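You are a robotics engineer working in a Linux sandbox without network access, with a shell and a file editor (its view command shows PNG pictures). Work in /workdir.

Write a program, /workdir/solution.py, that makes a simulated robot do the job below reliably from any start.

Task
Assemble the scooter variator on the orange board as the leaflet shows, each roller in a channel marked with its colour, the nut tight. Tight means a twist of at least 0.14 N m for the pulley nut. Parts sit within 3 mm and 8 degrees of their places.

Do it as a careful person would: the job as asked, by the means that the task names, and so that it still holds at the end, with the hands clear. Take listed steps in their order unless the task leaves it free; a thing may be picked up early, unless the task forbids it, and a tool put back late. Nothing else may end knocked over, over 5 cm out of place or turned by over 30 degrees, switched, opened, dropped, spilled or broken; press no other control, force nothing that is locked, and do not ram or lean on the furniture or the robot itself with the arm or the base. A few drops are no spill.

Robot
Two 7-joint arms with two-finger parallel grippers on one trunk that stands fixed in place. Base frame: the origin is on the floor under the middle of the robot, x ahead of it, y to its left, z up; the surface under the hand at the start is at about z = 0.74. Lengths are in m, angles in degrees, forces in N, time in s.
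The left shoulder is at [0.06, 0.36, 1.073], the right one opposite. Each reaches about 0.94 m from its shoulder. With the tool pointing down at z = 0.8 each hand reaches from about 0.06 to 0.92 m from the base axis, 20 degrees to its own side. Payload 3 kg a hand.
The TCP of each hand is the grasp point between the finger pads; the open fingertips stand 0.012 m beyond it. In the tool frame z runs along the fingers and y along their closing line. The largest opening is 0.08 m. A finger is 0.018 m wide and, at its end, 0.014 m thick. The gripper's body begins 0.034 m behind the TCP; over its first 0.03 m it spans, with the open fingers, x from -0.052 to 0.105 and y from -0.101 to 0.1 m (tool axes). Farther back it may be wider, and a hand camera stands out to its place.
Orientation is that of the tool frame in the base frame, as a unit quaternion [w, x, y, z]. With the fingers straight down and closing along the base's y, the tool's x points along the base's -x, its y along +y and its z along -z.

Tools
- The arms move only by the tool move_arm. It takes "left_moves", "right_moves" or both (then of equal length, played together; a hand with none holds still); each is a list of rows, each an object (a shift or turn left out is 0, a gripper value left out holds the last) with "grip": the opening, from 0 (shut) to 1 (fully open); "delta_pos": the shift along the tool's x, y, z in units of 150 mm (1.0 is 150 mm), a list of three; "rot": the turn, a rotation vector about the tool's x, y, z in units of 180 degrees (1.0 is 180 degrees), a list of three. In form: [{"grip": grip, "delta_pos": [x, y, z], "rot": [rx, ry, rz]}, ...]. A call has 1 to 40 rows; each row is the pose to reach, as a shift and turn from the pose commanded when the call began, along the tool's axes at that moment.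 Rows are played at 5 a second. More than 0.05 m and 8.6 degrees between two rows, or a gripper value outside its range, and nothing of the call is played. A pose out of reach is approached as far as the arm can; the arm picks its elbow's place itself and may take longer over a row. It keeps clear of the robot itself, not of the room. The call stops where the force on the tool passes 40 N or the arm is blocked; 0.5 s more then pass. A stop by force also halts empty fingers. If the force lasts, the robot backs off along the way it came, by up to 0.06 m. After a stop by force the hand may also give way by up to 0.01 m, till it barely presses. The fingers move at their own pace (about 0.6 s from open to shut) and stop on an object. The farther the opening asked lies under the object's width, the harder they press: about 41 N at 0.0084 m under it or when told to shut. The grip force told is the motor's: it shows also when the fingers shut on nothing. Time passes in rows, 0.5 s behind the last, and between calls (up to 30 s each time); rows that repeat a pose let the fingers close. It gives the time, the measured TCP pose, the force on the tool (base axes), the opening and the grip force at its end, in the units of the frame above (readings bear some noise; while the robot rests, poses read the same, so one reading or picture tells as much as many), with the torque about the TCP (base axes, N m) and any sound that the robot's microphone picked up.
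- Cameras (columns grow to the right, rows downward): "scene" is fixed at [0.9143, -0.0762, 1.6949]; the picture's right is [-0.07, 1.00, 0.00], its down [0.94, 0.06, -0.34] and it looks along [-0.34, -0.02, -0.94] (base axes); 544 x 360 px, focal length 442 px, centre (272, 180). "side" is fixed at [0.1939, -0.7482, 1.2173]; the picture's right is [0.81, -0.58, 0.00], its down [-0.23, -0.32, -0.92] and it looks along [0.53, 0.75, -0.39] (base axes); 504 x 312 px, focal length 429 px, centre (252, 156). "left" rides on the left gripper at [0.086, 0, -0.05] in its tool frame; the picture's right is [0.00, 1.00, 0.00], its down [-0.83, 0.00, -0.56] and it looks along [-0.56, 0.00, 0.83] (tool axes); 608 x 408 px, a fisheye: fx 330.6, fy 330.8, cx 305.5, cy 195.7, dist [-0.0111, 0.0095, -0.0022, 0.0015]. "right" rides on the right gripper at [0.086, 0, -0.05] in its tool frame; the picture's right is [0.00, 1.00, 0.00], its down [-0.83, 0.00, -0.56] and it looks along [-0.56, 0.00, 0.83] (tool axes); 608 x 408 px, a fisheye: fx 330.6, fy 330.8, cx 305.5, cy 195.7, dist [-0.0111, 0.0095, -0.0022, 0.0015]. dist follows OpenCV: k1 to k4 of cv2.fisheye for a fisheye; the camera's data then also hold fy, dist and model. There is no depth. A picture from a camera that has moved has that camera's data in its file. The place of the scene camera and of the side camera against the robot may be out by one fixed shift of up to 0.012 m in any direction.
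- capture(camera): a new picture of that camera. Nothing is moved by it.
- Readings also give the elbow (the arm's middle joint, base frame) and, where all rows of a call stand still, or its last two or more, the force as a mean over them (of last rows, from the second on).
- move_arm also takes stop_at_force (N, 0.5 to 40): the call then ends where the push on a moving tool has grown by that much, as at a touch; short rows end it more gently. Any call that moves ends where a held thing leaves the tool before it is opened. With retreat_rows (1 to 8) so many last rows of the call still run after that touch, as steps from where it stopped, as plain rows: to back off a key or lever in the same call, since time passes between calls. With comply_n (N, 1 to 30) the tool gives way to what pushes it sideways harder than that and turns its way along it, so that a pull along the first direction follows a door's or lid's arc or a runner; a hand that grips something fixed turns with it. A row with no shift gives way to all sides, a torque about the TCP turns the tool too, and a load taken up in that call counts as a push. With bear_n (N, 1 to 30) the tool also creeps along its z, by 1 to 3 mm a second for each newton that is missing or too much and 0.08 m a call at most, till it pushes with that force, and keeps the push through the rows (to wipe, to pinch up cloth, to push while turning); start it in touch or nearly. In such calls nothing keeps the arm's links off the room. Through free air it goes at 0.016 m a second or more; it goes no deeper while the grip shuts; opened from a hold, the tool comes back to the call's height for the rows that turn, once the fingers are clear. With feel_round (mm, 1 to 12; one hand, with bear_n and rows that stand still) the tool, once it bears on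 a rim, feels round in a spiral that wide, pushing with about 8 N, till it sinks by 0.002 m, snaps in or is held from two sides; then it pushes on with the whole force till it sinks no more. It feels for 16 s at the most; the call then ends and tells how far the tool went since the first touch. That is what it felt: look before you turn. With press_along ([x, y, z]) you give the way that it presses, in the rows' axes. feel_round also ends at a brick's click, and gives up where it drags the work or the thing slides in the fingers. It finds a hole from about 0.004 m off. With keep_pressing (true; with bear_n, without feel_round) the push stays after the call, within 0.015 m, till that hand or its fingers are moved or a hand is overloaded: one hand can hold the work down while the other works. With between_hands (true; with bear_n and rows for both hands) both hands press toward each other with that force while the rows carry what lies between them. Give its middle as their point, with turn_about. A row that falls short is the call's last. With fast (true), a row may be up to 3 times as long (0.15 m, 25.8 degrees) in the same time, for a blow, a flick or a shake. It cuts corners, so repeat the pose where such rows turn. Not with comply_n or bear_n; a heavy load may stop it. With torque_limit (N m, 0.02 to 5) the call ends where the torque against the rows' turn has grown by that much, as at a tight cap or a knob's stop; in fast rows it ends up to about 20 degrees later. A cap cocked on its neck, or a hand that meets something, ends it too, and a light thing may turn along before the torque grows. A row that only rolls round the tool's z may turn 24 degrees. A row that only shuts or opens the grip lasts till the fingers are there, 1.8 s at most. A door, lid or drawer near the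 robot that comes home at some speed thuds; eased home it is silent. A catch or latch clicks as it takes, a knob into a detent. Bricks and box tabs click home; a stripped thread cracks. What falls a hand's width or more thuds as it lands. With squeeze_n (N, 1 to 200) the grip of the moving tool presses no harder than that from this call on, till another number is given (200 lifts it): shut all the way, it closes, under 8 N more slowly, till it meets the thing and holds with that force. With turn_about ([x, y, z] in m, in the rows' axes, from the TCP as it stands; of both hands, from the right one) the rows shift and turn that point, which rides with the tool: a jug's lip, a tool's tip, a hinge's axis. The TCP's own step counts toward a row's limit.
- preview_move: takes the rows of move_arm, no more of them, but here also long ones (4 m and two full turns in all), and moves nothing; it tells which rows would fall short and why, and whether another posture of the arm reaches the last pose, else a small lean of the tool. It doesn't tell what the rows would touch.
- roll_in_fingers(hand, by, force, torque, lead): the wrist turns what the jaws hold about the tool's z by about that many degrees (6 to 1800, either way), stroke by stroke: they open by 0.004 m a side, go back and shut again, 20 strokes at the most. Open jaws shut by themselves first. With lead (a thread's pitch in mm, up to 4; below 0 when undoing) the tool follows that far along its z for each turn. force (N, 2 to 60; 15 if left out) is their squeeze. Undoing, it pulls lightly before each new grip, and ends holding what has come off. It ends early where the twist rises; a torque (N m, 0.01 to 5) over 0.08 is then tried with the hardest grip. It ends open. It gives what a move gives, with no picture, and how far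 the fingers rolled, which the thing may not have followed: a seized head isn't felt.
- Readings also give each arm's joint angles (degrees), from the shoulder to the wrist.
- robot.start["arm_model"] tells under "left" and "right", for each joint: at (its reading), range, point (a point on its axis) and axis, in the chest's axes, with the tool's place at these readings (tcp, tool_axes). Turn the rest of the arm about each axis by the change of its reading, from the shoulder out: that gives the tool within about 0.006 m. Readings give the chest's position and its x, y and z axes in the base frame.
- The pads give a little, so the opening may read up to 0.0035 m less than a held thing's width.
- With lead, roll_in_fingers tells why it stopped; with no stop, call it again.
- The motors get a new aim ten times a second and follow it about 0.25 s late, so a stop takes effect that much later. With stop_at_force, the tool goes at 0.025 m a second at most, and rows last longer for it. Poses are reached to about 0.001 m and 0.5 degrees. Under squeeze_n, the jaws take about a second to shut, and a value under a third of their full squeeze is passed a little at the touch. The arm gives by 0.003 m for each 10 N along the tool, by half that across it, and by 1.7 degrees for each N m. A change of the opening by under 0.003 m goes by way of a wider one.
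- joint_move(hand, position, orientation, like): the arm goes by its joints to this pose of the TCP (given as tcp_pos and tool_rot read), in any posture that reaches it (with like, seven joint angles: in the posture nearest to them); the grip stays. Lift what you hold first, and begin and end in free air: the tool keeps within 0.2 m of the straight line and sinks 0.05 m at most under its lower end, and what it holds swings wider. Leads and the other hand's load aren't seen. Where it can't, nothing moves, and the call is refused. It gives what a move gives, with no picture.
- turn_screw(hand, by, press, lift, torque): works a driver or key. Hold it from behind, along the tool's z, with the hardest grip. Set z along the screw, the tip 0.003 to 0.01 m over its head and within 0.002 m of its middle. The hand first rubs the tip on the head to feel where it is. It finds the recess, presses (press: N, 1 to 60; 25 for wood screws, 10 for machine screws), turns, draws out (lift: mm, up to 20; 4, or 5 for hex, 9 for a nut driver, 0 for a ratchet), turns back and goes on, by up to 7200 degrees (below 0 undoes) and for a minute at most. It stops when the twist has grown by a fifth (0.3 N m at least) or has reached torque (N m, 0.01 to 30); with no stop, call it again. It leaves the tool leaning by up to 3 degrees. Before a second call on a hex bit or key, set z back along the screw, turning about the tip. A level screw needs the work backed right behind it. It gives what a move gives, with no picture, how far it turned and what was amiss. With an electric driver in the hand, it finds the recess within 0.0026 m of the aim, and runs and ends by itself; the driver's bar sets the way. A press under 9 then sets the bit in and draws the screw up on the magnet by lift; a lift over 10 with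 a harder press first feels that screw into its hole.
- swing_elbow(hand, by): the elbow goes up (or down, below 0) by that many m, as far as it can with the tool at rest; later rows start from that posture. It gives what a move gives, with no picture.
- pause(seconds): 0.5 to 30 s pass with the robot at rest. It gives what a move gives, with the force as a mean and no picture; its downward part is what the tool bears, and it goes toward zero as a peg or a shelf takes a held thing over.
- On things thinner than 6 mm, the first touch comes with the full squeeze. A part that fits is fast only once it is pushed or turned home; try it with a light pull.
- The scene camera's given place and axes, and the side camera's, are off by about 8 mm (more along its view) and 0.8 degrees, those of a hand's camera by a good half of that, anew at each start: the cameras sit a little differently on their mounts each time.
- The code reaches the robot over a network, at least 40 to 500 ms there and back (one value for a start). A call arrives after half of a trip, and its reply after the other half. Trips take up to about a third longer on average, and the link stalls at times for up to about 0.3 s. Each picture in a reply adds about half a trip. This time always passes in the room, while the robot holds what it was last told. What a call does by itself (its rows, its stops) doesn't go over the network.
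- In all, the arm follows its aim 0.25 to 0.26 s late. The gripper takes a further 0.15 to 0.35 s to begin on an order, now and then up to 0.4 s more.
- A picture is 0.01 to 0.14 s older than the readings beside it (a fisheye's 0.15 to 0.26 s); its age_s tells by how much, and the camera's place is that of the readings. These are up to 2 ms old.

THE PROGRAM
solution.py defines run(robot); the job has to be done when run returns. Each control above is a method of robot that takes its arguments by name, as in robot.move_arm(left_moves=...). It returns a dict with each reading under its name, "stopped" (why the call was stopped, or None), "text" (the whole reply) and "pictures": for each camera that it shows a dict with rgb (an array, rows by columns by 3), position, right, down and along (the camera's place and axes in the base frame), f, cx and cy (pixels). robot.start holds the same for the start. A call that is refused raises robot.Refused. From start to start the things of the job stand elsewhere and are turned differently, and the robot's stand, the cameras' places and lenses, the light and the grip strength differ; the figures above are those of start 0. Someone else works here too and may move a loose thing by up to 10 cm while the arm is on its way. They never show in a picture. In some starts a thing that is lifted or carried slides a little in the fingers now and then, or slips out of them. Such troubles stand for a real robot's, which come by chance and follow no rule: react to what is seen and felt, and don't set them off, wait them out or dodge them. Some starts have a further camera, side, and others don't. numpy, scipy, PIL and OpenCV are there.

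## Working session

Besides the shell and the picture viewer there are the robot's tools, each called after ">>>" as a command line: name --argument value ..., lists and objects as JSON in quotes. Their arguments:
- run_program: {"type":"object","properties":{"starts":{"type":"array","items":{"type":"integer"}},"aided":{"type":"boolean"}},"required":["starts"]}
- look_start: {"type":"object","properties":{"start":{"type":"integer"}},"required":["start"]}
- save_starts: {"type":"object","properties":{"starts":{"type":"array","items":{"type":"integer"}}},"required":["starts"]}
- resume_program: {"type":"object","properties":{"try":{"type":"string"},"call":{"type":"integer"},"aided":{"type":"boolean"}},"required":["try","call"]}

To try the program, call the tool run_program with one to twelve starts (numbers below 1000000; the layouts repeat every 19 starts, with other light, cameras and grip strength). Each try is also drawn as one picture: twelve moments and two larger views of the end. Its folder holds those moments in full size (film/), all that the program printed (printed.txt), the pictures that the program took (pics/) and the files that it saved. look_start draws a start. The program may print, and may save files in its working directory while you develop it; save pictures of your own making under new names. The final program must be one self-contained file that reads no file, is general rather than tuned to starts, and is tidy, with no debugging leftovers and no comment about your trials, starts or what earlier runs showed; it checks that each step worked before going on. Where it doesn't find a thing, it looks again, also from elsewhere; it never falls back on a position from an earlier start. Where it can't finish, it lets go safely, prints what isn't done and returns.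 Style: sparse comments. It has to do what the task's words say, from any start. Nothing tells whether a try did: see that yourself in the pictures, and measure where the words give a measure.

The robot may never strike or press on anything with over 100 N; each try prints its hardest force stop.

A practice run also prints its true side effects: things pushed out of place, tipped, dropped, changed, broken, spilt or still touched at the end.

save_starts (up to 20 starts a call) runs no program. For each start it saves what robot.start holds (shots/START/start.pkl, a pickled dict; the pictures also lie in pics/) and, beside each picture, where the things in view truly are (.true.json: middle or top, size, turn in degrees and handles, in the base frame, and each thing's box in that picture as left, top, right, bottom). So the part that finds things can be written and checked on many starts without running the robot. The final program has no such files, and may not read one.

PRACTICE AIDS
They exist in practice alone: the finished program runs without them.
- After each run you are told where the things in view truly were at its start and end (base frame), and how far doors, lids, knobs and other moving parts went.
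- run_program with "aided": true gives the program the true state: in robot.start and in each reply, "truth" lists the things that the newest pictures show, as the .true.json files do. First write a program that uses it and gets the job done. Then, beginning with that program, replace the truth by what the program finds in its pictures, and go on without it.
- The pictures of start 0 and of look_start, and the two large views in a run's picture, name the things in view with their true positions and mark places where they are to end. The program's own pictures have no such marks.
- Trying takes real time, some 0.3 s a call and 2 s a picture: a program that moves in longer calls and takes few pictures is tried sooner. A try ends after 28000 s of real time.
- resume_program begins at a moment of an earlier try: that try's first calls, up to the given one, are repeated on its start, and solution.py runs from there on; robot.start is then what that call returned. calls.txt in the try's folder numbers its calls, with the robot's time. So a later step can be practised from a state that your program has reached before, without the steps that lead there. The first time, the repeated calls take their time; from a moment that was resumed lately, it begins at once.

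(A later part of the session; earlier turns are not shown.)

>>> run_program --starts '[77,78,79,80,82,84,85,87,89,92]' --aided true

```text
start 77: the program ran to its end; ended at 1844 s after 670 calls; force stops 0; side effects: none; picture: runs/024_start77/film.png
truly, at the start (base frame, m): variator pulley middle [0.731, -0.062, 0.804], turned 47.0 degrees; yellow roller middle [0.611, 0.189, 0.763], turned -178.0 degrees; blue roller middle [0.681, 0.191, 0.763], turned -178.0 degrees; yellow roller middle [0.613, 0.131, 0.763], turned -178.0 degrees; blue roller middle [0.683, 0.133, 0.763], turned -178.0 degrees; yellow roller middle [0.616, 0.073, 0.763], turned -178.0 degrees; blue roller middle [0.685, 0.075, 0.763], turned -178.0 degrees; slide guide middle [0.51, 0.16, 0.747], turned 63.0 degrees; slide guide middle [0.66, 0.283, 0.747], turned 51.0 degrees; slide guide middle [0.649, 0.069, 0.759], turned 162.0 degrees; drive sleeve middle [0.588, -0.069, 0.774], turned -97.0 degrees; ramp plate middle [0.741, -0.227, 0.767], turned -88.0 degrees; thick washer middle [0.611, -0.247, 0.762], turned -88.0 degrees; pulley nut middle [0.543, -0.386, 0.745], turned -103.0 degrees; orange t-shirt middle [0.808, 0.347, 0.784]; orange job board middle [0.69, -0.054, 0.753], turned -88.0 degrees
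truly, at the end (base frame, m): variator pulley middle [0.731, -0.062, 0.804], turned 47.0 degrees; yellow roller middle [0.7, -0.055, 0.813], turned -14.0 degrees; blue roller middle [0.721, -0.032, 0.813], turned -73.0 degrees; yellow roller middle [0.74, -0.091, 0.813], turned 107.0 degrees; blue roller middle [0.71, -0.085, 0.814], turned -133.0 degrees; yellow roller middle [0.751, -0.04, 0.813], turned 47.0 degrees; blue roller middle [0.548, 0.3, 0.749], turned 179.0 degrees; slide guide middle [0.51, 0.16, 0.747], turned 63.0 degrees; slide guide middle [0.66, 0.283, 0.747], turned 51.0 degrees; slide guide middle [0.649, 0.069, 0.759], turned 162.0 degrees; drive sleeve middle [0.588, -0.069, 0.774], turned -97.0 degrees; ramp plate middle [0.741, -0.227, 0.767], turned -88.0 degrees; thick washer middle [0.611, -0.247, 0.762], turned -88.0 degrees; pulley nut middle [0.543, -0.386, 0.745], turned -103.0 degrees; spark plug carton middle [0.565, -0.58, 0.751], turned -90.0 degrees; brake pad carton middle [0.635, -0.58, 0.751], turned -90.0 degrees
the blue roller slipped out of the fingers; trying again
not finished (a step keeps going wrong); not fitted: {'blue roller': 1, 'drive sleeve': 1, 'slide guide': 3, 'ramp plate': 1, 'washer': 1, 'nut': 1}

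start 78: the program ran to its end; ended at 2127 s after 832 calls; force stops 0; side effects: none; picture: runs/024_start78/film.png
truly, at the start (base frame, m): variator pulley middle [0.648, 0.056, 0.804], turned 137.0 degrees; yellow roller middle [0.56, 0.29, 0.763], turned -180.0 degrees; blue roller middle [0.63, 0.29, 0.763], turned -180.0 degrees; yellow roller middle [0.56, 0.232, 0.763], turned -180.0 degrees; blue roller middle [0.63, 0.232, 0.763], turned -180.0 degrees; yellow roller middle [0.56, 0.174, 0.763], turned -180.0 degrees; blue roller middle [0.63, 0.174, 0.763], turned -180.0 degrees; slide guide middle [0.532, 0.134, 0.759], turned 9.0 degrees; slide guide middle [0.538, 0.353, 0.747], turned 89.0 degrees; slide guide middle [0.673, 0.174, 0.759], turned -56.0 degrees; drive sleeve middle [0.453, 0.178, 0.762], turned 116.0 degrees; ramp plate middle [0.675, -0.13, 0.767], turned -90.0 degrees; thick washer middle [0.545, -0.145, 0.762], turned -90.0 degrees; pulley nut middle [0.592, -0.127, 0.757], turned -88.0 degrees; brake pad carton middle [0.585, -0.48, 0.751], turned -90.0 degrees; orange job board middle [0.63, 0.045, 0.753], turned -90.0 degrees
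truly, at the end (base frame, m): variator pulley middle [0.648, 0.056, 0.804], turned 137.0 degrees; yellow roller middle [0.625, 0.077, 0.813], turned -42.0 degrees; blue roller middle [0.613, 0.088, 0.825], turned -175.0 degrees; yellow roller middle [0.678, 0.066, 0.813], turned 17.0 degrees; blue roller middle [0.655, 0.086, 0.813], turned 78.0 degrees; yellow roller middle [0.641, 0.026, 0.813], turned -103.0 degrees; blue roller middle [0.671, 0.035, 0.813], turned -42.0 degrees; slide guide middle [0.532, 0.134, 0.759], turned 9.0 degrees; slide guide middle [0.538, 0.353, 0.747], turned 89.0 degrees; slide guide middle [0.673, 0.174, 0.759], turned -56.0 degrees; drive sleeve middle [0.453, 0.178, 0.762], turned 116.0 degrees; ramp plate middle [0.675, -0.13, 0.767], turned -90.0 degrees; thick washer middle [0.545, -0.145, 0.762], turned -90.0 degrees; pulley nut middle [0.592, -0.127, 0.757], turned -88.0 degrees; spark plug carton middle [0.515, -0.48, 0.751], turned -90.0 degrees; green flat box left side middle [0.459, -0.589, 0.741], turned to 0.0 degrees (shut 90.0, open 0.0)
truly, parts that move: green flat box left side turns from 90 (shut) to 0 (open) degrees: 0 at the start, 0 to 0 on the way, 0 at the end
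the yellow roller isn't where it was; trying again
the blue roller slipped out of the fingers; trying again
the blue roller lies where there is no room to grip it; trying again
the blue roller lies where there is no room to grip it; trying again
the blue roller lies where there is no room to grip it; trying again
the blue roller lies where there is no room to grip it; trying again
the blue roller lies where there is no room to grip it; trying again
the blue roller lies where there is no room to grip it; trying again
the blue roller lies where there is no room to grip it; trying again
the blue roller lies where there is no room to grip it; trying again
the blue roller lies where there is no room to grip it; trying again
the blue roller lies where there is no room to grip it; trying again
the blue roller lies where there is no room to grip it; trying again
the blue roller lies where there is no room to grip it; trying again
not finished (DEV CAP); not fitted: {'blue roller': 1, 'drive sleeve': 1, 'slide guide': 3, 'ramp plate': 1, 'washer': 1, 'nut': 1}

start 79: the program ran to its end; ended at 2850 s after 1204 calls; force stops 0; side effects: none; picture: runs/024_start79/film.png
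truly, at the start (base frame, m): variator pulley middle [0.534, -0.104, 0.804], turned -18.0 degrees; yellow roller middle [0.56, 0.14, 0.763], turned -180.0 degrees; blue roller middle [0.63, 0.14, 0.763], turned -180.0 degrees; yellow roller middle [0.56, 0.082, 0.763], turned -180.0 degrees; blue roller middle [0.63, 0.082, 0.763], turned -180.0 degrees; yellow roller middle [0.56, 0.024, 0.763], turned -180.0 degrees; blue roller middle [0.63, 0.024, 0.763], turned -180.0 degrees; slide guide middle [0.472, 0.054, 0.747], turned 18.0 degrees; slide guide middle [0.486, 0.138, 0.747], turned 85.0 degrees; slide guide middle [0.753, -0.189, 0.759], turned -144.0 degrees; drive sleeve middle [0.675, -0.355, 0.774], turned 142.0 degrees; ramp plate middle [0.709, -0.085, 0.758], turned 76.0 degrees; thick washer middle [0.545, -0.295, 0.762], turned -90.0 degrees; pulley nut middle [0.542, -0.455, 0.745], turned 123.0 degrees; orange t-shirt middle [0.758, 0.298, 0.784]; orange job board middle [0.63, -0.105, 0.753], turned -90.0 degrees
truly, at the end (base frame, m): variator pulley middle [0.534, -0.104, 0.804], turned -18.0 degrees; yellow roller middle [0.528, -0.074, 0.813], turned 100.0 degrees; blue roller middle [0.557, -0.082, 0.814], turned 42.0 degrees; yellow roller middle [0.511, -0.125, 0.813], turned -139.0 degrees; blue roller middle [0.504, -0.094, 0.813], turned -19.0 degrees; yellow roller middle [0.563, -0.113, 0.814], turned -18.0 degrees; blue roller middle [0.541, -0.134, 0.814], turned -78.0 degrees; slide guide middle [0.55, -0.058, 0.821], turned -174.0 degrees; slide guide middle [0.584, -0.093, 0.831], turned 12.0 degrees; slide guide middle [0.519, -0.152, 0.831], turned -108.0 degrees; drive sleeve middle [0.534, -0.104, 0.803], turned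 95.0 degrees; ramp plate middle [0.709, -0.085, 0.758], turned 76.0 degrees; thick washer middle [0.545, -0.295, 0.762], turned -90.0 degrees; pulley nut middle [0.542, -0.455, 0.745], turned 123.0 degrees; folded orange t-shirt middle [0.433, 0.641, 0.769], turned -89.0 degrees; spark plug carton middle [0.515, -0.63, 0.751], turned -90.0 degrees
the yellow roller slipped out of the fingers; trying again
the blue roller slipped out of the fingers; trying again
the slide guide slipped out of the fingers; trying again
the slide guide isn't where it was; trying again
not finished (DEV CAP); not fitted: {'slide guide': 1, 'ramp plate': 1, 'washer': 1, 'nut': 1}

start 80: the program ran to its end; ended at 1726 s after 651 calls; force stops 0; side effects: none; picture: runs/024_start80/film.png
truly, at the start (base frame, m): variator pulley middle [0.743, 0.001, 0.804], turned 115.0 degrees; yellow roller middle [0.61, 0.29, 0.763], turned -180.0 degrees; blue roller middle [0.68, 0.29, 0.763], turned -180.0 degrees; yellow roller middle [0.61, 0.232, 0.763], turned -180.0 degrees; blue roller middle [0.68, 0.232, 0.763], turned -180.0 degrees; yellow roller middle [0.61, 0.174, 0.763], turned -180.0 degrees; blue roller middle [0.68, 0.174, 0.763], turned -180.0 degrees; slide guide middle [0.525, 0.087, 0.747], turned -130.0 degrees; slide guide middle [0.624, 0.104, 0.759], turned -149.0 degrees; slide guide middle [0.536, 0.317, 0.747], turned -89.0 degrees; drive sleeve middle [0.505, -0.18, 0.762], turned -157.0 degrees; ramp plate middle [0.732, -0.232, 0.758], turned 128.0 degrees; thick washer middle [0.595, -0.145, 0.762], turned -90.0 degrees; pulley nut middle [0.487, -0.09, 0.745], turned -107.0 degrees; orange job board middle [0.68, 0.045, 0.753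], turned -90.0 degrees; orange t-shirt middle [0.808, 0.448, 0.784]
truly, at the end (base frame, m): variator pulley middle [0.743, 0.001, 0.804], turned 115.0 degrees; yellow roller middle [0.726, -0.024, 0.813], turned -124.0 degrees; blue roller middle [0.475, 0.239, 0.749], turned -42.0 degrees; yellow roller middle [0.73, 0.029, 0.813], turned 114.0 degrees; blue roller middle [0.756, -0.026, 0.813], turned 116.0 degrees; yellow roller middle [0.774, -0.002, 0.813], turned -6.0 degrees; blue roller middle [0.713, 0.004, 0.813], turned 175.0 degrees; slide guide middle [0.525, 0.087, 0.747], turned -130.0 degrees; slide guide middle [0.624, 0.104, 0.759], turned -149.0 degrees; slide guide middle [0.536, 0.317, 0.747], turned -89.0 degrees; drive sleeve middle [0.505, -0.18, 0.762], turned -157.0 degrees; ramp plate middle [0.732, -0.232, 0.758], turned 128.0 degrees; thick washer middle [0.595, -0.145, 0.762], turned -90.0 degrees; pulley nut middle [0.487, -0.09, 0.745], turned -107.0 degrees; spark plug carton middle [0.565, -0.48, 0.751], turned -90.0 degrees; green flat box left front ear middle [0.401, -0.589, 0.741], turned to -0.0 degrees (shut 90.0, open 0.0)
truly, parts that move: green flat box left front ear turns from 90 (shut) to 0 (open) degrees: -0 at the start, -0 to -0 on the way, -0 at the end
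the blue roller isn't seen in its seat; trying again
the blue roller slipped out of the fingers; trying again
not finished (a step keeps going wrong); not fitted: {'blue roller': 1, 'drive sleeve': 1, 'slide guide': 3, 'ramp plate': 1, 'washer': 1, 'nut': 1}

start 82: the program ran to its end; ended at 1819 s after 632 calls; force stops 0; side effects: none; picture: runs/024_start82/film.png
truly, at the start (base frame, m): variator pulley middle [0.741, -0.086, 0.804], turned -141.0 degrees; yellow roller middle [0.617, 0.199, 0.763], turned 179.0 degrees; blue roller middle [0.687, 0.198, 0.763], turned 179.0 degrees; yellow roller middle [0.617, 0.141, 0.763], turned 179.0 degrees; blue roller middle [0.687, 0.14, 0.763], turned 179.0 degrees; yellow roller middle [0.616, 0.083, 0.763], turned 179.0 degrees; blue roller middle [0.686, 0.082, 0.763], turned 179.0 degrees; slide guide middle [0.59, -0.007, 0.759], turned 90.0 degrees; slide guide middle [0.805, 0.232, 0.759], turned 65.0 degrees; slide guide middle [0.559, 0.034, 0.759], turned -109.0 degrees; drive sleeve middle [0.614, -0.381, 0.762], turned -86.0 degrees; ramp plate middle [0.736, -0.31, 0.758], turned -70.0 degrees; thick washer middle [0.597, -0.236, 0.762], turned -91.0 degrees; pulley nut middle [0.467, -0.265, 0.745], turned 88.0 degrees; orange t-shirt middle [0.808, 0.347, 0.784]; orange job board middle [0.684, -0.047, 0.753], turned -91.0 degrees
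truly, at the end (base frame, m): variator pulley middle [0.741, -0.086, 0.804], turned -141.0 degrees; yellow roller middle [0.77, -0.097, 0.813], turned -21.0 degrees; blue roller middle [0.746, -0.117, 0.813], turned 99.0 degrees; yellow roller middle [0.735, -0.055, 0.814], turned 99.0 degrees; blue roller middle [0.765, -0.066, 0.814], turned 40.0 degrees; yellow roller middle [0.717, -0.105, 0.814], turned -141.0 degrees; blue roller middle [0.475, -0.08, 0.749], turned 166.0 degrees; slide guide middle [0.59, -0.007, 0.759], turned 90.0 degrees; slide guide middle [0.805, 0.232, 0.759], turned 65.0 degrees; slide guide middle [0.559, 0.034, 0.759], turned -109.0 degrees; drive sleeve middle [0.614, -0.381, 0.762], turned -86.0 degrees; ramp plate middle [0.735, -0.31, 0.758], turned -70.0 degrees; thick washer middle [0.597, -0.236, 0.762], turned -91.0 degrees; pulley nut middle [0.467, -0.265, 0.745], turned 88.0 degrees; spark plug carton middle [0.565, -0.58, 0.751], turned -90.0 degrees; folded orange t-shirt middle [0.484, 0.691, 0.769], turned -89.0 degrees
the yellow roller isn't where it was; trying again
the blue roller slipped out of the fingers; trying again
the fingers met something beside the blue roller; trying again
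the fingers met something beside the blue roller; trying again
not finished (a step keeps going wrong); not fitted: {'blue roller': 1, 'drive sleeve': 1, 'slide guide': 3, 'ramp plate': 1, 'washer': 1, 'nut': 1}

start 84: the program ran to its end; ended at 1580 s after 488 calls; force stops 0; side effects: none; picture: runs/024_start84/film.png
truly, at the start (base frame, m): variator pulley middle [0.738, 0.084, 0.804], turned -79.0 degrees; yellow roller middle [0.61, 0.34, 0.763], turned -180.0 degrees; blue roller middle [0.68, 0.34, 0.763], turned -180.0 degrees; yellow roller middle [0.61, 0.282, 0.763], turned -180.0 degrees; blue roller middle [0.68, 0.282, 0.763], turned -180.0 degrees; yellow roller middle [0.61, 0.224, 0.763], turned -180.0 degrees; blue roller middle [0.68, 0.224, 0.763], turned -180.0 degrees; slide guide middle [0.784, 0.291, 0.759], turned -94.0 degrees; slide guide middle [0.831, 0.391, 0.747], turned -19.0 degrees; slide guide middle [0.548, 0.032, 0.759], turned -134.0 degrees; drive sleeve middle [0.517, -0.129, 0.762], turned 58.0 degrees; ramp plate middle [0.725, -0.08, 0.767], turned -90.0 degrees; thick washer middle [0.595, -0.095, 0.762], turned -90.0 degrees; pulley nut middle [0.573, 0.077, 0.757], turned 150.0 degrees; orange job board middle [0.68, 0.095, 0.753], turned -90.0 degrees; orange t-shirt middle [0.808, 0.498, 0.784]
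truly, at the end (base frame, m): variator pulley middle [0.738, 0.084, 0.804], turned -79.0 degrees; yellow roller middle [0.744, 0.055, 0.813], turned -79.0 degrees; blue roller middle [0.68, 0.34, 0.763], turned -180.0 degrees; yellow roller middle [0.709, 0.094, 0.814], turned 161.0 degrees; blue roller middle [0.68, 0.282, 0.763], turned -180.0 degrees; yellow roller middle [0.474, 0.159, 0.749], turned 29.0 degrees; blue roller middle [0.68, 0.224, 0.763], turned -180.0 degrees; slide guide middle [0.784, 0.291, 0.759], turned -94.0 degrees; slide guide middle [0.831, 0.391, 0.747], turned -19.0 degrees; slide guide middle [0.548, 0.032, 0.759], turned -134.0 degrees; drive sleeve middle [0.517, -0.129, 0.762], turned 58.0 degrees; ramp plate middle [0.725, -0.08, 0.767], turned -90.0 degrees; thick washer middle [0.595, -0.095, 0.762], turned -90.0 degrees; pulley nut middle [0.573, 0.077, 0.757], turned 150.0 degrees; green flat box left front ear middle [0.401, -0.539, 0.741], turned to -0.0 degrees (shut 90.0, open 0.0); green flat box left side middle [0.509, -0.539, 0.741], turned to 0.0 degrees (shut 90.0, open 0.0)
truly, parts that move: green flat box left front ear turns from 90 (shut) to 0 (open) degrees: -0 at the start, -0 to -0 on the way, -0 at the end; green flat box left side turns from 90 (shut) to 0 (open) degrees: 0 at the start, 0 to 0 on the way, 0 at the end
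the yellow roller slipped out of the fingers; trying again
not finished (a step keeps going wrong); not fitted: {'yellow roller': 1, 'blue roller': 3, 'drive sleeve': 1, 'slide guide': 3, 'ramp plate': 1, 'washer': 1, 'nut': 1}

start 85: the program ran to its end; ended at 2221 s after 915 calls; force stops 0; side effects: none; picture: runs/024_start85/film.png
truly, at the start (base frame, m): variator pulley middle [0.553, 0.027, 0.802], turned -177.0 degrees; yellow roller middle [0.61, 0.24, 0.763], turned -180.0 degrees; blue roller middle [0.68, 0.24, 0.763], turned -180.0 degrees; yellow roller middle [0.61, 0.182, 0.763], turned -180.0 degrees; blue roller middle [0.68, 0.182, 0.763], turned -180.0 degrees; yellow roller middle [0.61, 0.124, 0.763], turned -180.0 degrees; blue roller middle [0.68, 0.124, 0.763], turned -180.0 degrees; slide guide middle [0.729, 0.191, 0.759], turned -8.0 degrees; slide guide middle [0.789, 0.238, 0.759], turned 36.0 degrees; slide guide middle [0.555, 0.269, 0.759], turned 36.0 degrees; drive sleeve middle [0.513, -0.28, 0.752], turned 88.0 degrees; ramp plate middle [0.739, -0.087, 0.758], turned -148.0 degrees; thick washer middle [0.595, -0.195, 0.762], turned -90.0 degrees; pulley nut middle [0.665, -0.35, 0.745], turned -41.0 degrees; orange job board middle [0.68, -0.005, 0.753], turned -90.0 degrees; orange t-shirt middle [0.808, 0.398, 0.784]
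truly, at the end (base frame, m): variator pulley middle [0.553, 0.027, 0.802], turned -177.0 degrees; yellow roller middle [0.57, 0.0, 0.812], turned 113.0 degrees; blue roller middle [0.585, 0.03, 0.817], turned 149.0 degrees; yellow roller middle [0.567, 0.056, 0.812], turned -114.0 degrees; blue roller middle [0.538, 0.0, 0.811], turned -107.0 degrees; yellow roller middle [0.521, 0.025, 0.811], turned 3.0 degrees; blue roller middle [0.536, 0.054, 0.811], turned 114.0 degrees; slide guide middle [0.729, 0.191, 0.759], turned -8.0 degrees; slide guide middle [0.789, 0.238, 0.759], turned 36.0 degrees; slide guide middle [0.555, 0.269, 0.759], turned 36.0 degrees; drive sleeve middle [0.513, -0.28, 0.752], turned 88.0 degrees; ramp plate middle [0.739, -0.087, 0.758], turned -148.0 degrees; thick washer middle [0.595, -0.195, 0.762], turned -90.0 degrees; pulley nut middle [0.665, -0.35, 0.745], turned -41.0 degrees; spark plug carton middle [0.565, -0.53, 0.751], turned -90.0 degrees; green flat box left front ear middle [0.401, -0.639, 0.741], turned to -0.0 degrees (shut 90.0, open 0.0)
truly, parts that move: green flat box left front ear turns from 90 (shut) to 0 (open) degrees: -0 at the start, -0 to -0 on the way, -0 at the end
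the yellow roller slipped out of the fingers; trying again
the blue roller slipped out of the fingers; trying again
the blue roller lies where there is no room to grip it; trying again
the blue roller lies where there is no room to grip it; trying again
the blue roller lies where there is no room to grip it; trying again
the blue roller lies where there is no room to grip it; trying again
the blue roller lies where there is no room to grip it; trying again
the blue roller lies where there is no room to grip it; trying again
the blue roller lies where there is no room to grip it; trying again
the blue roller lies where there is no room to grip it; trying again
the blue roller lies where there is no room to grip it; trying again
the blue roller lies where there is no room to grip it; trying again
the blue roller lies where there is no room to grip it; trying again
the blue roller lies where there is no room to grip it; trying again
not finished (DEV CAP); not fitted: {'blue roller': 1, 'drive sleeve': 1, 'slide guide': 3, 'ramp plate': 1, 'washer': 1, 'nut': 1}

start 87: the program ran to its end; ended at 2514 s after 1130 calls; force stops 0; side effects: none; picture: runs/024_start87/film.png
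truly, at the start (base frame, m): variator pulley middle [0.731, 0.095, 0.804], turned -89.0 degrees; yellow roller middle [0.658, 0.339, 0.763], turned -179.0 degrees; blue roller middle [0.728, 0.34, 0.763], turned -179.0 degrees; yellow roller middle [0.659, 0.281, 0.763], turned -179.0 degrees; blue roller middle [0.729, 0.282, 0.763], turned -179.0 degrees; yellow roller middle [0.66, 0.223, 0.763], turned -179.0 degrees; blue roller middle [0.73, 0.224, 0.763], turned -179.0 degrees; slide guide middle [0.676, 0.184, 0.759], turned 146.0 degrees; slide guide middle [0.814, 0.198, 0.759], turned -170.0 degrees; slide guide middle [0.787, -0.083, 0.759], turned 164.0 degrees; drive sleeve middle [0.595, 0.244, 0.774], turned -18.0 degrees; ramp plate middle [0.684, -0.206, 0.757], turned 98.0 degrees; thick washer middle [0.648, -0.096, 0.762], turned -89.0 degrees; pulley nut middle [0.618, 0.127, 0.757], turned -108.0 degrees; orange job board middle [0.731, 0.095, 0.753], turned -89.0 degrees; spark plug carton middle [0.615, -0.43, 0.751], turned -90.0 degrees
truly, at the end (base frame, m): variator pulley middle [0.73, 0.095, 0.804], turned -87.0 degrees; yellow roller middle [0.731, 0.063, 0.814], turned 93.0 degrees; blue roller middle [0.728, 0.126, 0.813], turned -87.0 degrees; yellow roller middle [0.702, 0.109, 0.813], turned -27.0 degrees; blue roller middle [0.757, 0.08, 0.813], turned 152.0 degrees; yellow roller middle [0.756, 0.112, 0.814], turned 33.0 degrees; blue roller middle [0.703, 0.078, 0.814], turned -147.0 degrees; slide guide middle [0.753, 0.14, 0.831], turned 63.0 degrees; slide guide middle [0.758, 0.051, 0.831], turned -58.0 degrees; slide guide middle [0.678, 0.092, 0.831], turned -175.0 degrees; drive sleeve middle [0.73, 0.095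, 0.803], turned -76.0 degrees; ramp plate middle [0.73, 0.095, 0.832], turned 33.0 degrees; thick washer middle [0.73, 0.095, 0.84], turned -133.0 degrees; pulley nut middle [0.655, 0.125, 0.757], turned -20.0 degrees; green flat box left front ear middle [0.451, -0.539, 0.741], turned to -0.0 degrees (shut 90.0, open 0.0); green flat box left side middle [0.559, -0.539, 0.741], turned to 0.0 degrees (shut 90.0, open 0.0)
truly, parts that move: green flat box left front ear turns from 90 (shut) to 0 (open) degrees: -0 at the start, -0 to -0 on the way, -0 at the end; green flat box left side turns from 90 (shut) to 0 (open) degrees: 0 at the start, 0 to 0 on the way, 0 at the end
the yellow roller slipped out of the fingers; trying again
the yellow roller slipped out of the fingers; trying again
the drive sleeve isn't where it was; trying again
the slide guide slipped out of the fingers; trying again
the slide guide slipped out of the fingers; trying again
the ramp plate slipped out of the fingers; trying again
the left arm was stopped: out of reach; trying again
the washer slipped out of the fingers; trying again
the nut slipped out of the fingers; trying again
the nut lies where there is no room to grip it; trying again
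the nut lies where there is no room to grip it; trying again
the nut lies where there is no room to grip it; trying again
the nut lies where there is no room to grip it; trying again
the nut lies where there is no room to grip it; trying again
not finished (DEV CAP); not fitted: {'nut': 1}

start 89: the program ran to its end; ended at 2190 s after 882 calls; force stops 0; side effects: none; picture: runs/024_start89/film.png
truly, at the start (base frame, m): variator pulley middle [0.757, 0.022, 0.804], turned 169.0 degrees; yellow roller middle [0.61, 0.24, 0.763], turned -180.0 degrees; blue roller middle [0.68, 0.24, 0.763], turned -180.0 degrees; yellow roller middle [0.61, 0.182, 0.763], turned -180.0 degrees; blue roller middle [0.68, 0.182, 0.763], turned -180.0 degrees; yellow roller middle [0.61, 0.124, 0.763], turned -180.0 degrees; blue roller middle [0.68, 0.124, 0.763], turned -180.0 degrees; slide guide middle [0.646, 0.269, 0.759], turned 56.0 degrees; slide guide middle [0.726, 0.169, 0.759], turned -112.0 degrees; slide guide middle [0.621, -0.116, 0.759], turned 119.0 degrees; drive sleeve middle [0.591, -0.354, 0.762], turned 127.0 degrees; ramp plate middle [0.478, 0.001, 0.746], turned 176.0 degrees; thick washer middle [0.595, -0.195, 0.762], turned -90.0 degrees; pulley nut middle [0.574, -0.284, 0.757], turned -38.0 degrees; orange t-shirt middle [0.808, 0.397, 0.784]; orange job board middle [0.68, -0.005, 0.753], turned -90.0 degrees
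truly, at the end (base frame, m): variator pulley middle [0.757, 0.022, 0.804], turned 170.0 degrees; yellow roller middle [0.727, 0.027, 0.813], turned 168.0 degrees; blue roller middle [0.736, -0.002, 0.814], turned -130.0 degrees; yellow roller middle [0.767, -0.008, 0.813], turned -71.0 degrees; blue roller middle [0.747, 0.052, 0.818], turned 82.0 degrees; yellow roller middle [0.777, 0.046, 0.813], turned 49.0 degrees; blue roller middle [0.788, 0.016, 0.814], turned -10.0 degrees; slide guide middle [0.646, 0.269, 0.759], turned 56.0 degrees; slide guide middle [0.726, 0.169, 0.759], turned -112.0 degrees; slide guide middle [0.621, -0.116, 0.759], turned 119.0 degrees; drive sleeve middle [0.591, -0.354, 0.762], turned 127.0 degrees; ramp plate middle [0.478, 0.001, 0.746], turned 176.0 degrees; thick washer middle [0.595, -0.195, 0.762], turned -90.0 degrees; pulley nut middle [0.574, -0.284, 0.757], turned -38.0 degrees; spark plug carton middle [0.565, -0.53, 0.751], turned -90.0 degrees; green flat box left front ear middle [0.401, -0.639, 0.741], turned to -0.0 degrees (shut 90.0, open 0.0)
truly, parts that move: green flat box left front ear turns from 90 (shut) to 0 (open) degrees: -0 at the start, -0 to -0 on the way, -0 at the end
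the blue roller slipped out of the fingers; trying again
the blue roller jams over its seat; trying again
the blue roller lies where there is no room to grip it; trying again
the blue roller lies where there is no room to grip it; trying again
the blue roller lies where there is no room to grip it; trying again
the blue roller lies where there is no room to grip it; trying again
the blue roller lies where there is no room to grip it; trying again
the blue roller lies where there is no room to grip it; trying again
the blue roller lies where there is no room to grip it; trying again
the blue roller lies where there is no room to grip it; trying again
the blue roller lies where there is no room to grip it; trying again
the blue roller lies where there is no room to grip it; trying again
the blue roller lies where there is no room to grip it; trying again
the blue roller lies where there is no room to grip it; trying again
not finished (DEV CAP); not fitted: {'blue roller': 1, 'drive sleeve': 1, 'slide guide': 3, 'ramp plate': 1, 'washer': 1, 'nut': 1}

start 92: the program ran to its end; ended at 1485 s after 506 calls; force stops 0; side effects: none; picture: runs/024_start92/film.png
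truly, at the start (base frame, m): variator pulley middle [0.546, 0.108, 0.799], turned -85.0 degrees; yellow roller middle [0.66, 0.29, 0.763], turned 180.0 degrees; blue roller middle [0.73, 0.29, 0.763], turned 180.0 degrees; yellow roller middle [0.66, 0.232, 0.763], turned 180.0 degrees; blue roller middle [0.73, 0.232, 0.763], turned 180.0 degrees; yellow roller middle [0.66, 0.174, 0.763], turned 180.0 degrees; blue roller middle [0.73, 0.174, 0.763], turned 180.0 degrees; slide guide middle [0.641, 0.344, 0.747], turned -173.0 degrees; slide guide middle [0.722, 0.099, 0.759], turned 137.0 degrees; slide guide middle [0.68, 0.075, 0.759], turned -160.0 degrees; drive sleeve middle [0.895, 0.11, 0.752], turned -90.0 degrees; ramp plate middle [0.749, -0.026, 0.758], turned -179.0 degrees; thick washer middle [0.645, -0.145, 0.762], turned -90.0 degrees; pulley nut middle [0.6, -0.045, 0.757], turned 168.0 degrees; orange job board middle [0.73, 0.045, 0.753], turned -90.0 degrees
truly, at the end (base frame, m): 
truly, parts that move: green flat box left front ear turns from 90 (shut) to 0 (open) degrees: -0 at the start, -0 to -0 on the way, -0 at the end
the yellow roller slipped out of the fingers; trying again
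not finished (a step keeps going wrong); not fitted: {'yellow roller': 2, 'blue roller': 3, 'drive sleeve': 1, 'slide guide': 3, 'ramp plate': 1, 'washer': 1, 'nut': 1}
```

```bash
cd /workdir; ls; ls runs | tail -15; wc -l dev/src/*; cat dev/build.sh; cat dev/hook.py; cat dev/drops.py
```

```text
dev
pics
runs
shots
solution.py
start0
022_start74
022_start75
023_start5
023_start62
023_start72
024_start77
024_start78
024_start79
024_start80
024_start82
024_start84
024_start85
024_start87
024_start89
024_start92
   318 dev/src/1_geometry.py
   315 dev/src/2_vision.py
   128 dev/src/3_room.py
   219 dev/src/4_arm.py
   118 dev/src/5_parts.py
   148 dev/src/6_finding.py
   187 dev/src/7_plans.py
   304 dev/src/8_bench.py
   341 dev/src/9_job.py
  2078 total
#!/bin/bash
# usage: build.sh [extra dev files]
cd /workdir && cat dev/src/*.py > solution.py
for f in "$@"; do cat "dev/$f" >> solution.py; done
python3 -m py_compile solution.py && rm -rf __pycache__ && wc -l solution.py


# ================= DEV
import pickle, time, json, traceback, sys
NAMES={'yellow roller':YELLOW_ROLLER,'blue roller':BLUE_ROLLER,'drive sleeve':DRIVE_SLEEVE,'slide guide':SLIDE_GUIDE,'ramp plate':RAMP_PLATE,'thick washer':THICK_WASHER,'pulley nut':PULLEY_NUT}
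SHAPES={id(PULLEY):'pulley',id(GUIDE):'guide',id(PLATE):'plate',id(NUT):'nut',id(BOARD):'board',id(ROLLER):'roller',id(SLEEVE):'sleeve',id(WASHER):'washer'}
np.set_printoptions(precision=1,suppress=True,linewidth=170)
cv2.setNumThreads(1)
VIEWS=[]; SPY=[None]; JOB=[None]
LOGF=open('log.txt','w')
def log(*a): print(*a,file=LOGF,flush=True)
def pp(T): return f"{np.round(T[:3,3]*1000,1)} r{np.round(np.degrees(rotation_vector(T[:3,:3])),1)}"
def vn(views): return ','.join(str(getattr(v,'n','?')) for v in views[-4:])
def stamp(): return f"#{SPY[0].n} t={SPY[0].t:.0f} cpu={time.process_time():.0f}"
def true_near(place):
    T=[t for t in (SPY[0].truth or []) if 'centre' in t]
    if not T: return ''
    t=min(T,key=lambda t:np.linalg.norm(np.array(t['centre'])-place))
    return f"<{t['name']} {(np.array(t['centre'])-place)*1000} tilt {t.get('tilt')}>"
class Spy:
    def __init__(s,r): s._r=r; s.start=r.start; s.Refused=r.Refused; s.n=0; s.t=0; s.truth=r.start.get('truth'); SPY[0]=s
    def __getattr__(s,k):
        f=getattr(s._r,k)
        def g(**kw):
            try: r=f(**kw)
            except s.Refused as e:
                log('  REFUSED',k,e); raise
            s.n+=1; s.t=r.get('time') or s.t; s.last=r
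            if 'truth' in r: s.truth=r['truth']
            h='left' if 'left_moves' in kw or kw.get('hand')=='left' else 'right'
            if k=='roll_in_fingers': log(f'  #{s.n} roll lead={kw["lead"]:.2f} rolled={r.get("fingers rolled")} z={r[h+"_tcp_pos"][2]*1000:.1f} gap={r[h+"_finger_gap"]} {r["stopped"]}')
            elif r.get('stopped') or 'bear_n' in kw or k=='joint_move': log(f'  #{s.n} {k} stopped={str(r["stopped"])[:60]} F={r.get(h+"_contact_force")} gap={r.get(h+"_finger_gap")} at {r.get(h+"_tcp_pos")}')
            if 'out of reach' in r.get('text',''): log('  REACH',[l for l in r['text'].split('\n') if 'reach' in l],r[h+'_joint angles'])
            return r
        return g
def wrap(owner,name,after=None,before=None):
    f=getattr(owner,name) if owner else globals()[name]
    def g(*a,**k):
        if before: before(*a,**k)
        r=f(*a,**k)
        if after: after(r,*a,**k)
        return r
    if owner: setattr(owner,name,g)
    else: globals()[name]=g
def _look(v,s):
    VIEWS.append(dict(pic=f'{SPY[0].n+1:03d}_{s.side}.png',f=v.focal,c=v.centre,dist=v.dist,tool=v.tool,gap=s.gap,side=s.side,mount=v.mount.copy(),truth=SPY[0].truth,
        pulley=JOB[0].pulley,board=JOB[0].board,loose=[(p.kind.name,p.pose) for p in JOB[0].loose],filled=[q.filled for q in JOB[0].seats],seats=[q.pose for q in JOB[0].seats],load=s.load and (s.load.kind.name,s.load.pose))); v.n=len(VIEWS)-1
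    if v.n%10==0: pickle.dump(VIEWS,open('views.pkl','wb'))
wrap(Arm,'look',_look)
def _refine(f,shape,start,views,*a,**k):
    c=sys._getframe(2).f_code.co_name
    if c in('check_load','refit_pulley','refit','survey'): log(f'  {c} v{vn(views)} q={f.quality:.2f} n={f.count} d={pp(inverse(start)@f.pose)}')
wrap(None,'refine',_refine)
def _best(f,shape,poses,views,*a,**k):
    c=sys._getframe(2).f_code.co_name
    if c in('is_seated','check_load'): log(f'  {c} {SHAPES.get(id(shape))} v{vn(views)} q={f.quality:.2f} n={f.count} local={(inverse(JOB[0].pulley)@f.pose)[:3,3]*1000} d={distance(f.pose,poses[0])*1000:.1f} {true_near(f.pose[:3,3])}')
wrap(None,'best_fit',_best)
wrap(None,'recognise',lambda r,place,views,others,kinds,support=None,**k: log(f'  recognise {place[:2]*1000} v{vn(views)} {k.get("tilted","")} -> {r[0] and r[0].kind.name} q={r[1]:.2f} {true_near(r[0].place if r[0] else place)}'))
wrap(None,'find_pulley',lambda f,views,*a,**k: log(f'  find_pulley v{vn(views)} q={f.quality:.2f} n={f.count} {pp(f.pose)}'))
wrap(None,'calibrate',lambda r,*a: log(f'  calibrate err={r[2]:.2f} doubt={r[3]*1000:.2f} mount {pp(inverse(NOMINAL_MOUNT)@r[0])} pulley {pp(r[1])}'))
wrap(None,'make_seats',lambda r,c: log('  channels',c))
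wrap(None,'find_board',lambda r,*c: log(f'  board q={r.quality:.2f}',pp(r.pose)))
wrap(Bench,'add',lambda r,s,p: log(f'  ADD {p.kind.name} {pp(p.pose)} {"" if p in s.loose else "REJECTED"}'))
wrap(Bench,'search',lambda r,s,*a: log(f'SEARCHED {stamp()} missing',{k.name:n for k,n in s.missing().items()}))
for n in('survey','find_pulley_again','inspect'): wrap(Bench,n,before=lambda s,*a,n=n: log(n.upper(),stamp()))
wrap(Bench,'look_around',before=lambda s,p,*a: log('LOOK_AROUND',stamp(),p*1000))
def _plan(p): return f'{p.part.kind.name} {p.arm.side} at {p.part.place*1000} cost {p.cost:.1f} width {p.width*1000:.1f} open {p.opening*1000:.1f} lean {lean(p.part.pose@p.grip):.0f} twist {p.arm.twist(p.part.pose@p.grip):.0f}'
wrap(Job,'choose',lambda p,*a: log('CHOOSE',stamp(),_plan(p)))
wrap(Job,'hover',lambda p,*a: log('  hover',_plan(p),true_near(p.part.place)))
wrap(Job,'take',lambda r,s,p: log(f'  took gap {p.arm.gap*1000:.1f} load {p.arm.load.pose[:3,3]*1000}'))
wrap(Job,'put',before=lambda s,arm,seat,goal: log('PUT',stamp(),seat.kind.name,goal[:3,3]*1000))
wrap(Job,'stage',before=lambda s,arm: log('STAGE',stamp(),arm.load.kind.name))
def _let(s,arm,*a):
    if arm.load: log(f'  let_go at local {(inverse(s.pulley)@arm.pose@arm.load.pose)[:3,3]*1000} gap {arm.gap*1000:.1f}')
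wrap(Job,'let_go',before=_let)
_align=Arm.align
def align(s,T,**k):
    n=s.robot.n; _align(s,T,**k); log(f"  align {s.robot.n-n} err {(inverse(T)@s.pose)[:3,3]*1000}")
Arm.align=align
_init=Trouble.__init__
def init(s,m,place=None):
    _init(s,m,place)
    if 'clear view' in m: return log('  noview')
    NT[0]+=1; log('TROUBLE',stamp(),m,None if place is None else place*1000)
    if 'out of reach' in m: log('   ',SPY[0].last.get('text','')[:900].replace('\n',' | '))
NT=[0]; CAP_T,CAP_N=1700,9
_adv=Job.advance
def advance(s,*a):
    if SPY[0].t>CAP_T or NT[0]>=CAP_N: raise Stuck('DEV CAP')
    _adv(s,*a)
Job.advance=advance
wrap(None,'background',lambda g,*a: np.savez_compressed('ground.npz',g=g))
Trouble.__init__=init
wrap(Job,'__init__',lambda r,s,*a: JOB.__setitem__(0,s))
_assemble=Job.assemble
def assemble(s):
    try: _assemble(s)
    except Exception:
        log(traceback.format_exc()); raise
Job.assemble=assemble
_run=run
def run(robot):
    try: _run(Spy(robot))
    finally:
        log('END',stamp()); pickle.dump(VIEWS,open('views.pkl','wb'))

CAP_T,CAP_N=2600,14
DROP={}
_travel=Bench.travel
def travel(s,arm,target,gap=None):
    if not DROP:
        r=np.random.default_rng(int(abs(s.arms[0].robot.start['pictures']['scene']['rgb'].astype(int).sum())))
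        DROP.update(r=r,when=set(r.choice(6,1).tolist()+(6+r.choice(7,2,replace=False)).tolist())); log('DROPS',DROP['when'])
    n=sum(q.filled for q in s.seats)
    if arm.load and n in DROP['when'] and np.linalg.norm((target[:3,3]-s.hub)[:2])<.08:
        DROP['when'].remove(n); way=route(arm,target,arm.gap,s.terrain()); r=DROP['r']
        fine=[between(a,b,u) for a,b in zip(way,way[1:]) for u in (0,.25,.5,.75)]
        ks=[k for k,p in enumerate(fine) if np.linalg.norm((p[:3,3]-s.hub)[:2])<.085 and np.linalg.norm((p-target)[:2,3])>.008] or [len(fine)//2]
        k=int(r.choice(ks)); arm.go(way[:k//4+1]+[fine[k]],step=.016)
        log('FORCED DROP',arm.load.kind.name,(inverse(s.pulley)@arm.pose@arm.load.pose)[:3,3]*1000)
        load,arm.load=arm.load,None; arm.grip(arm.gap+.008); arm.load=load; arm.grip(0)
        log('  still held')
    _travel(s,arm,target,gap)
Bench.travel=travel
def _after(r,s,place,seats):
    k=seats[0].kind
    log('  AFTER missing',{k.name:n for k,n in s.missing().items()},[(t['name'],(apply(inverse(s.pulley),np.array(t['centre']))*1000).round().tolist(),t.get('tilt')) for t in SPY[0].truth or [] if NAMES.get(t['name']) is k])
wrap(Bench,'look_around',_after)
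```

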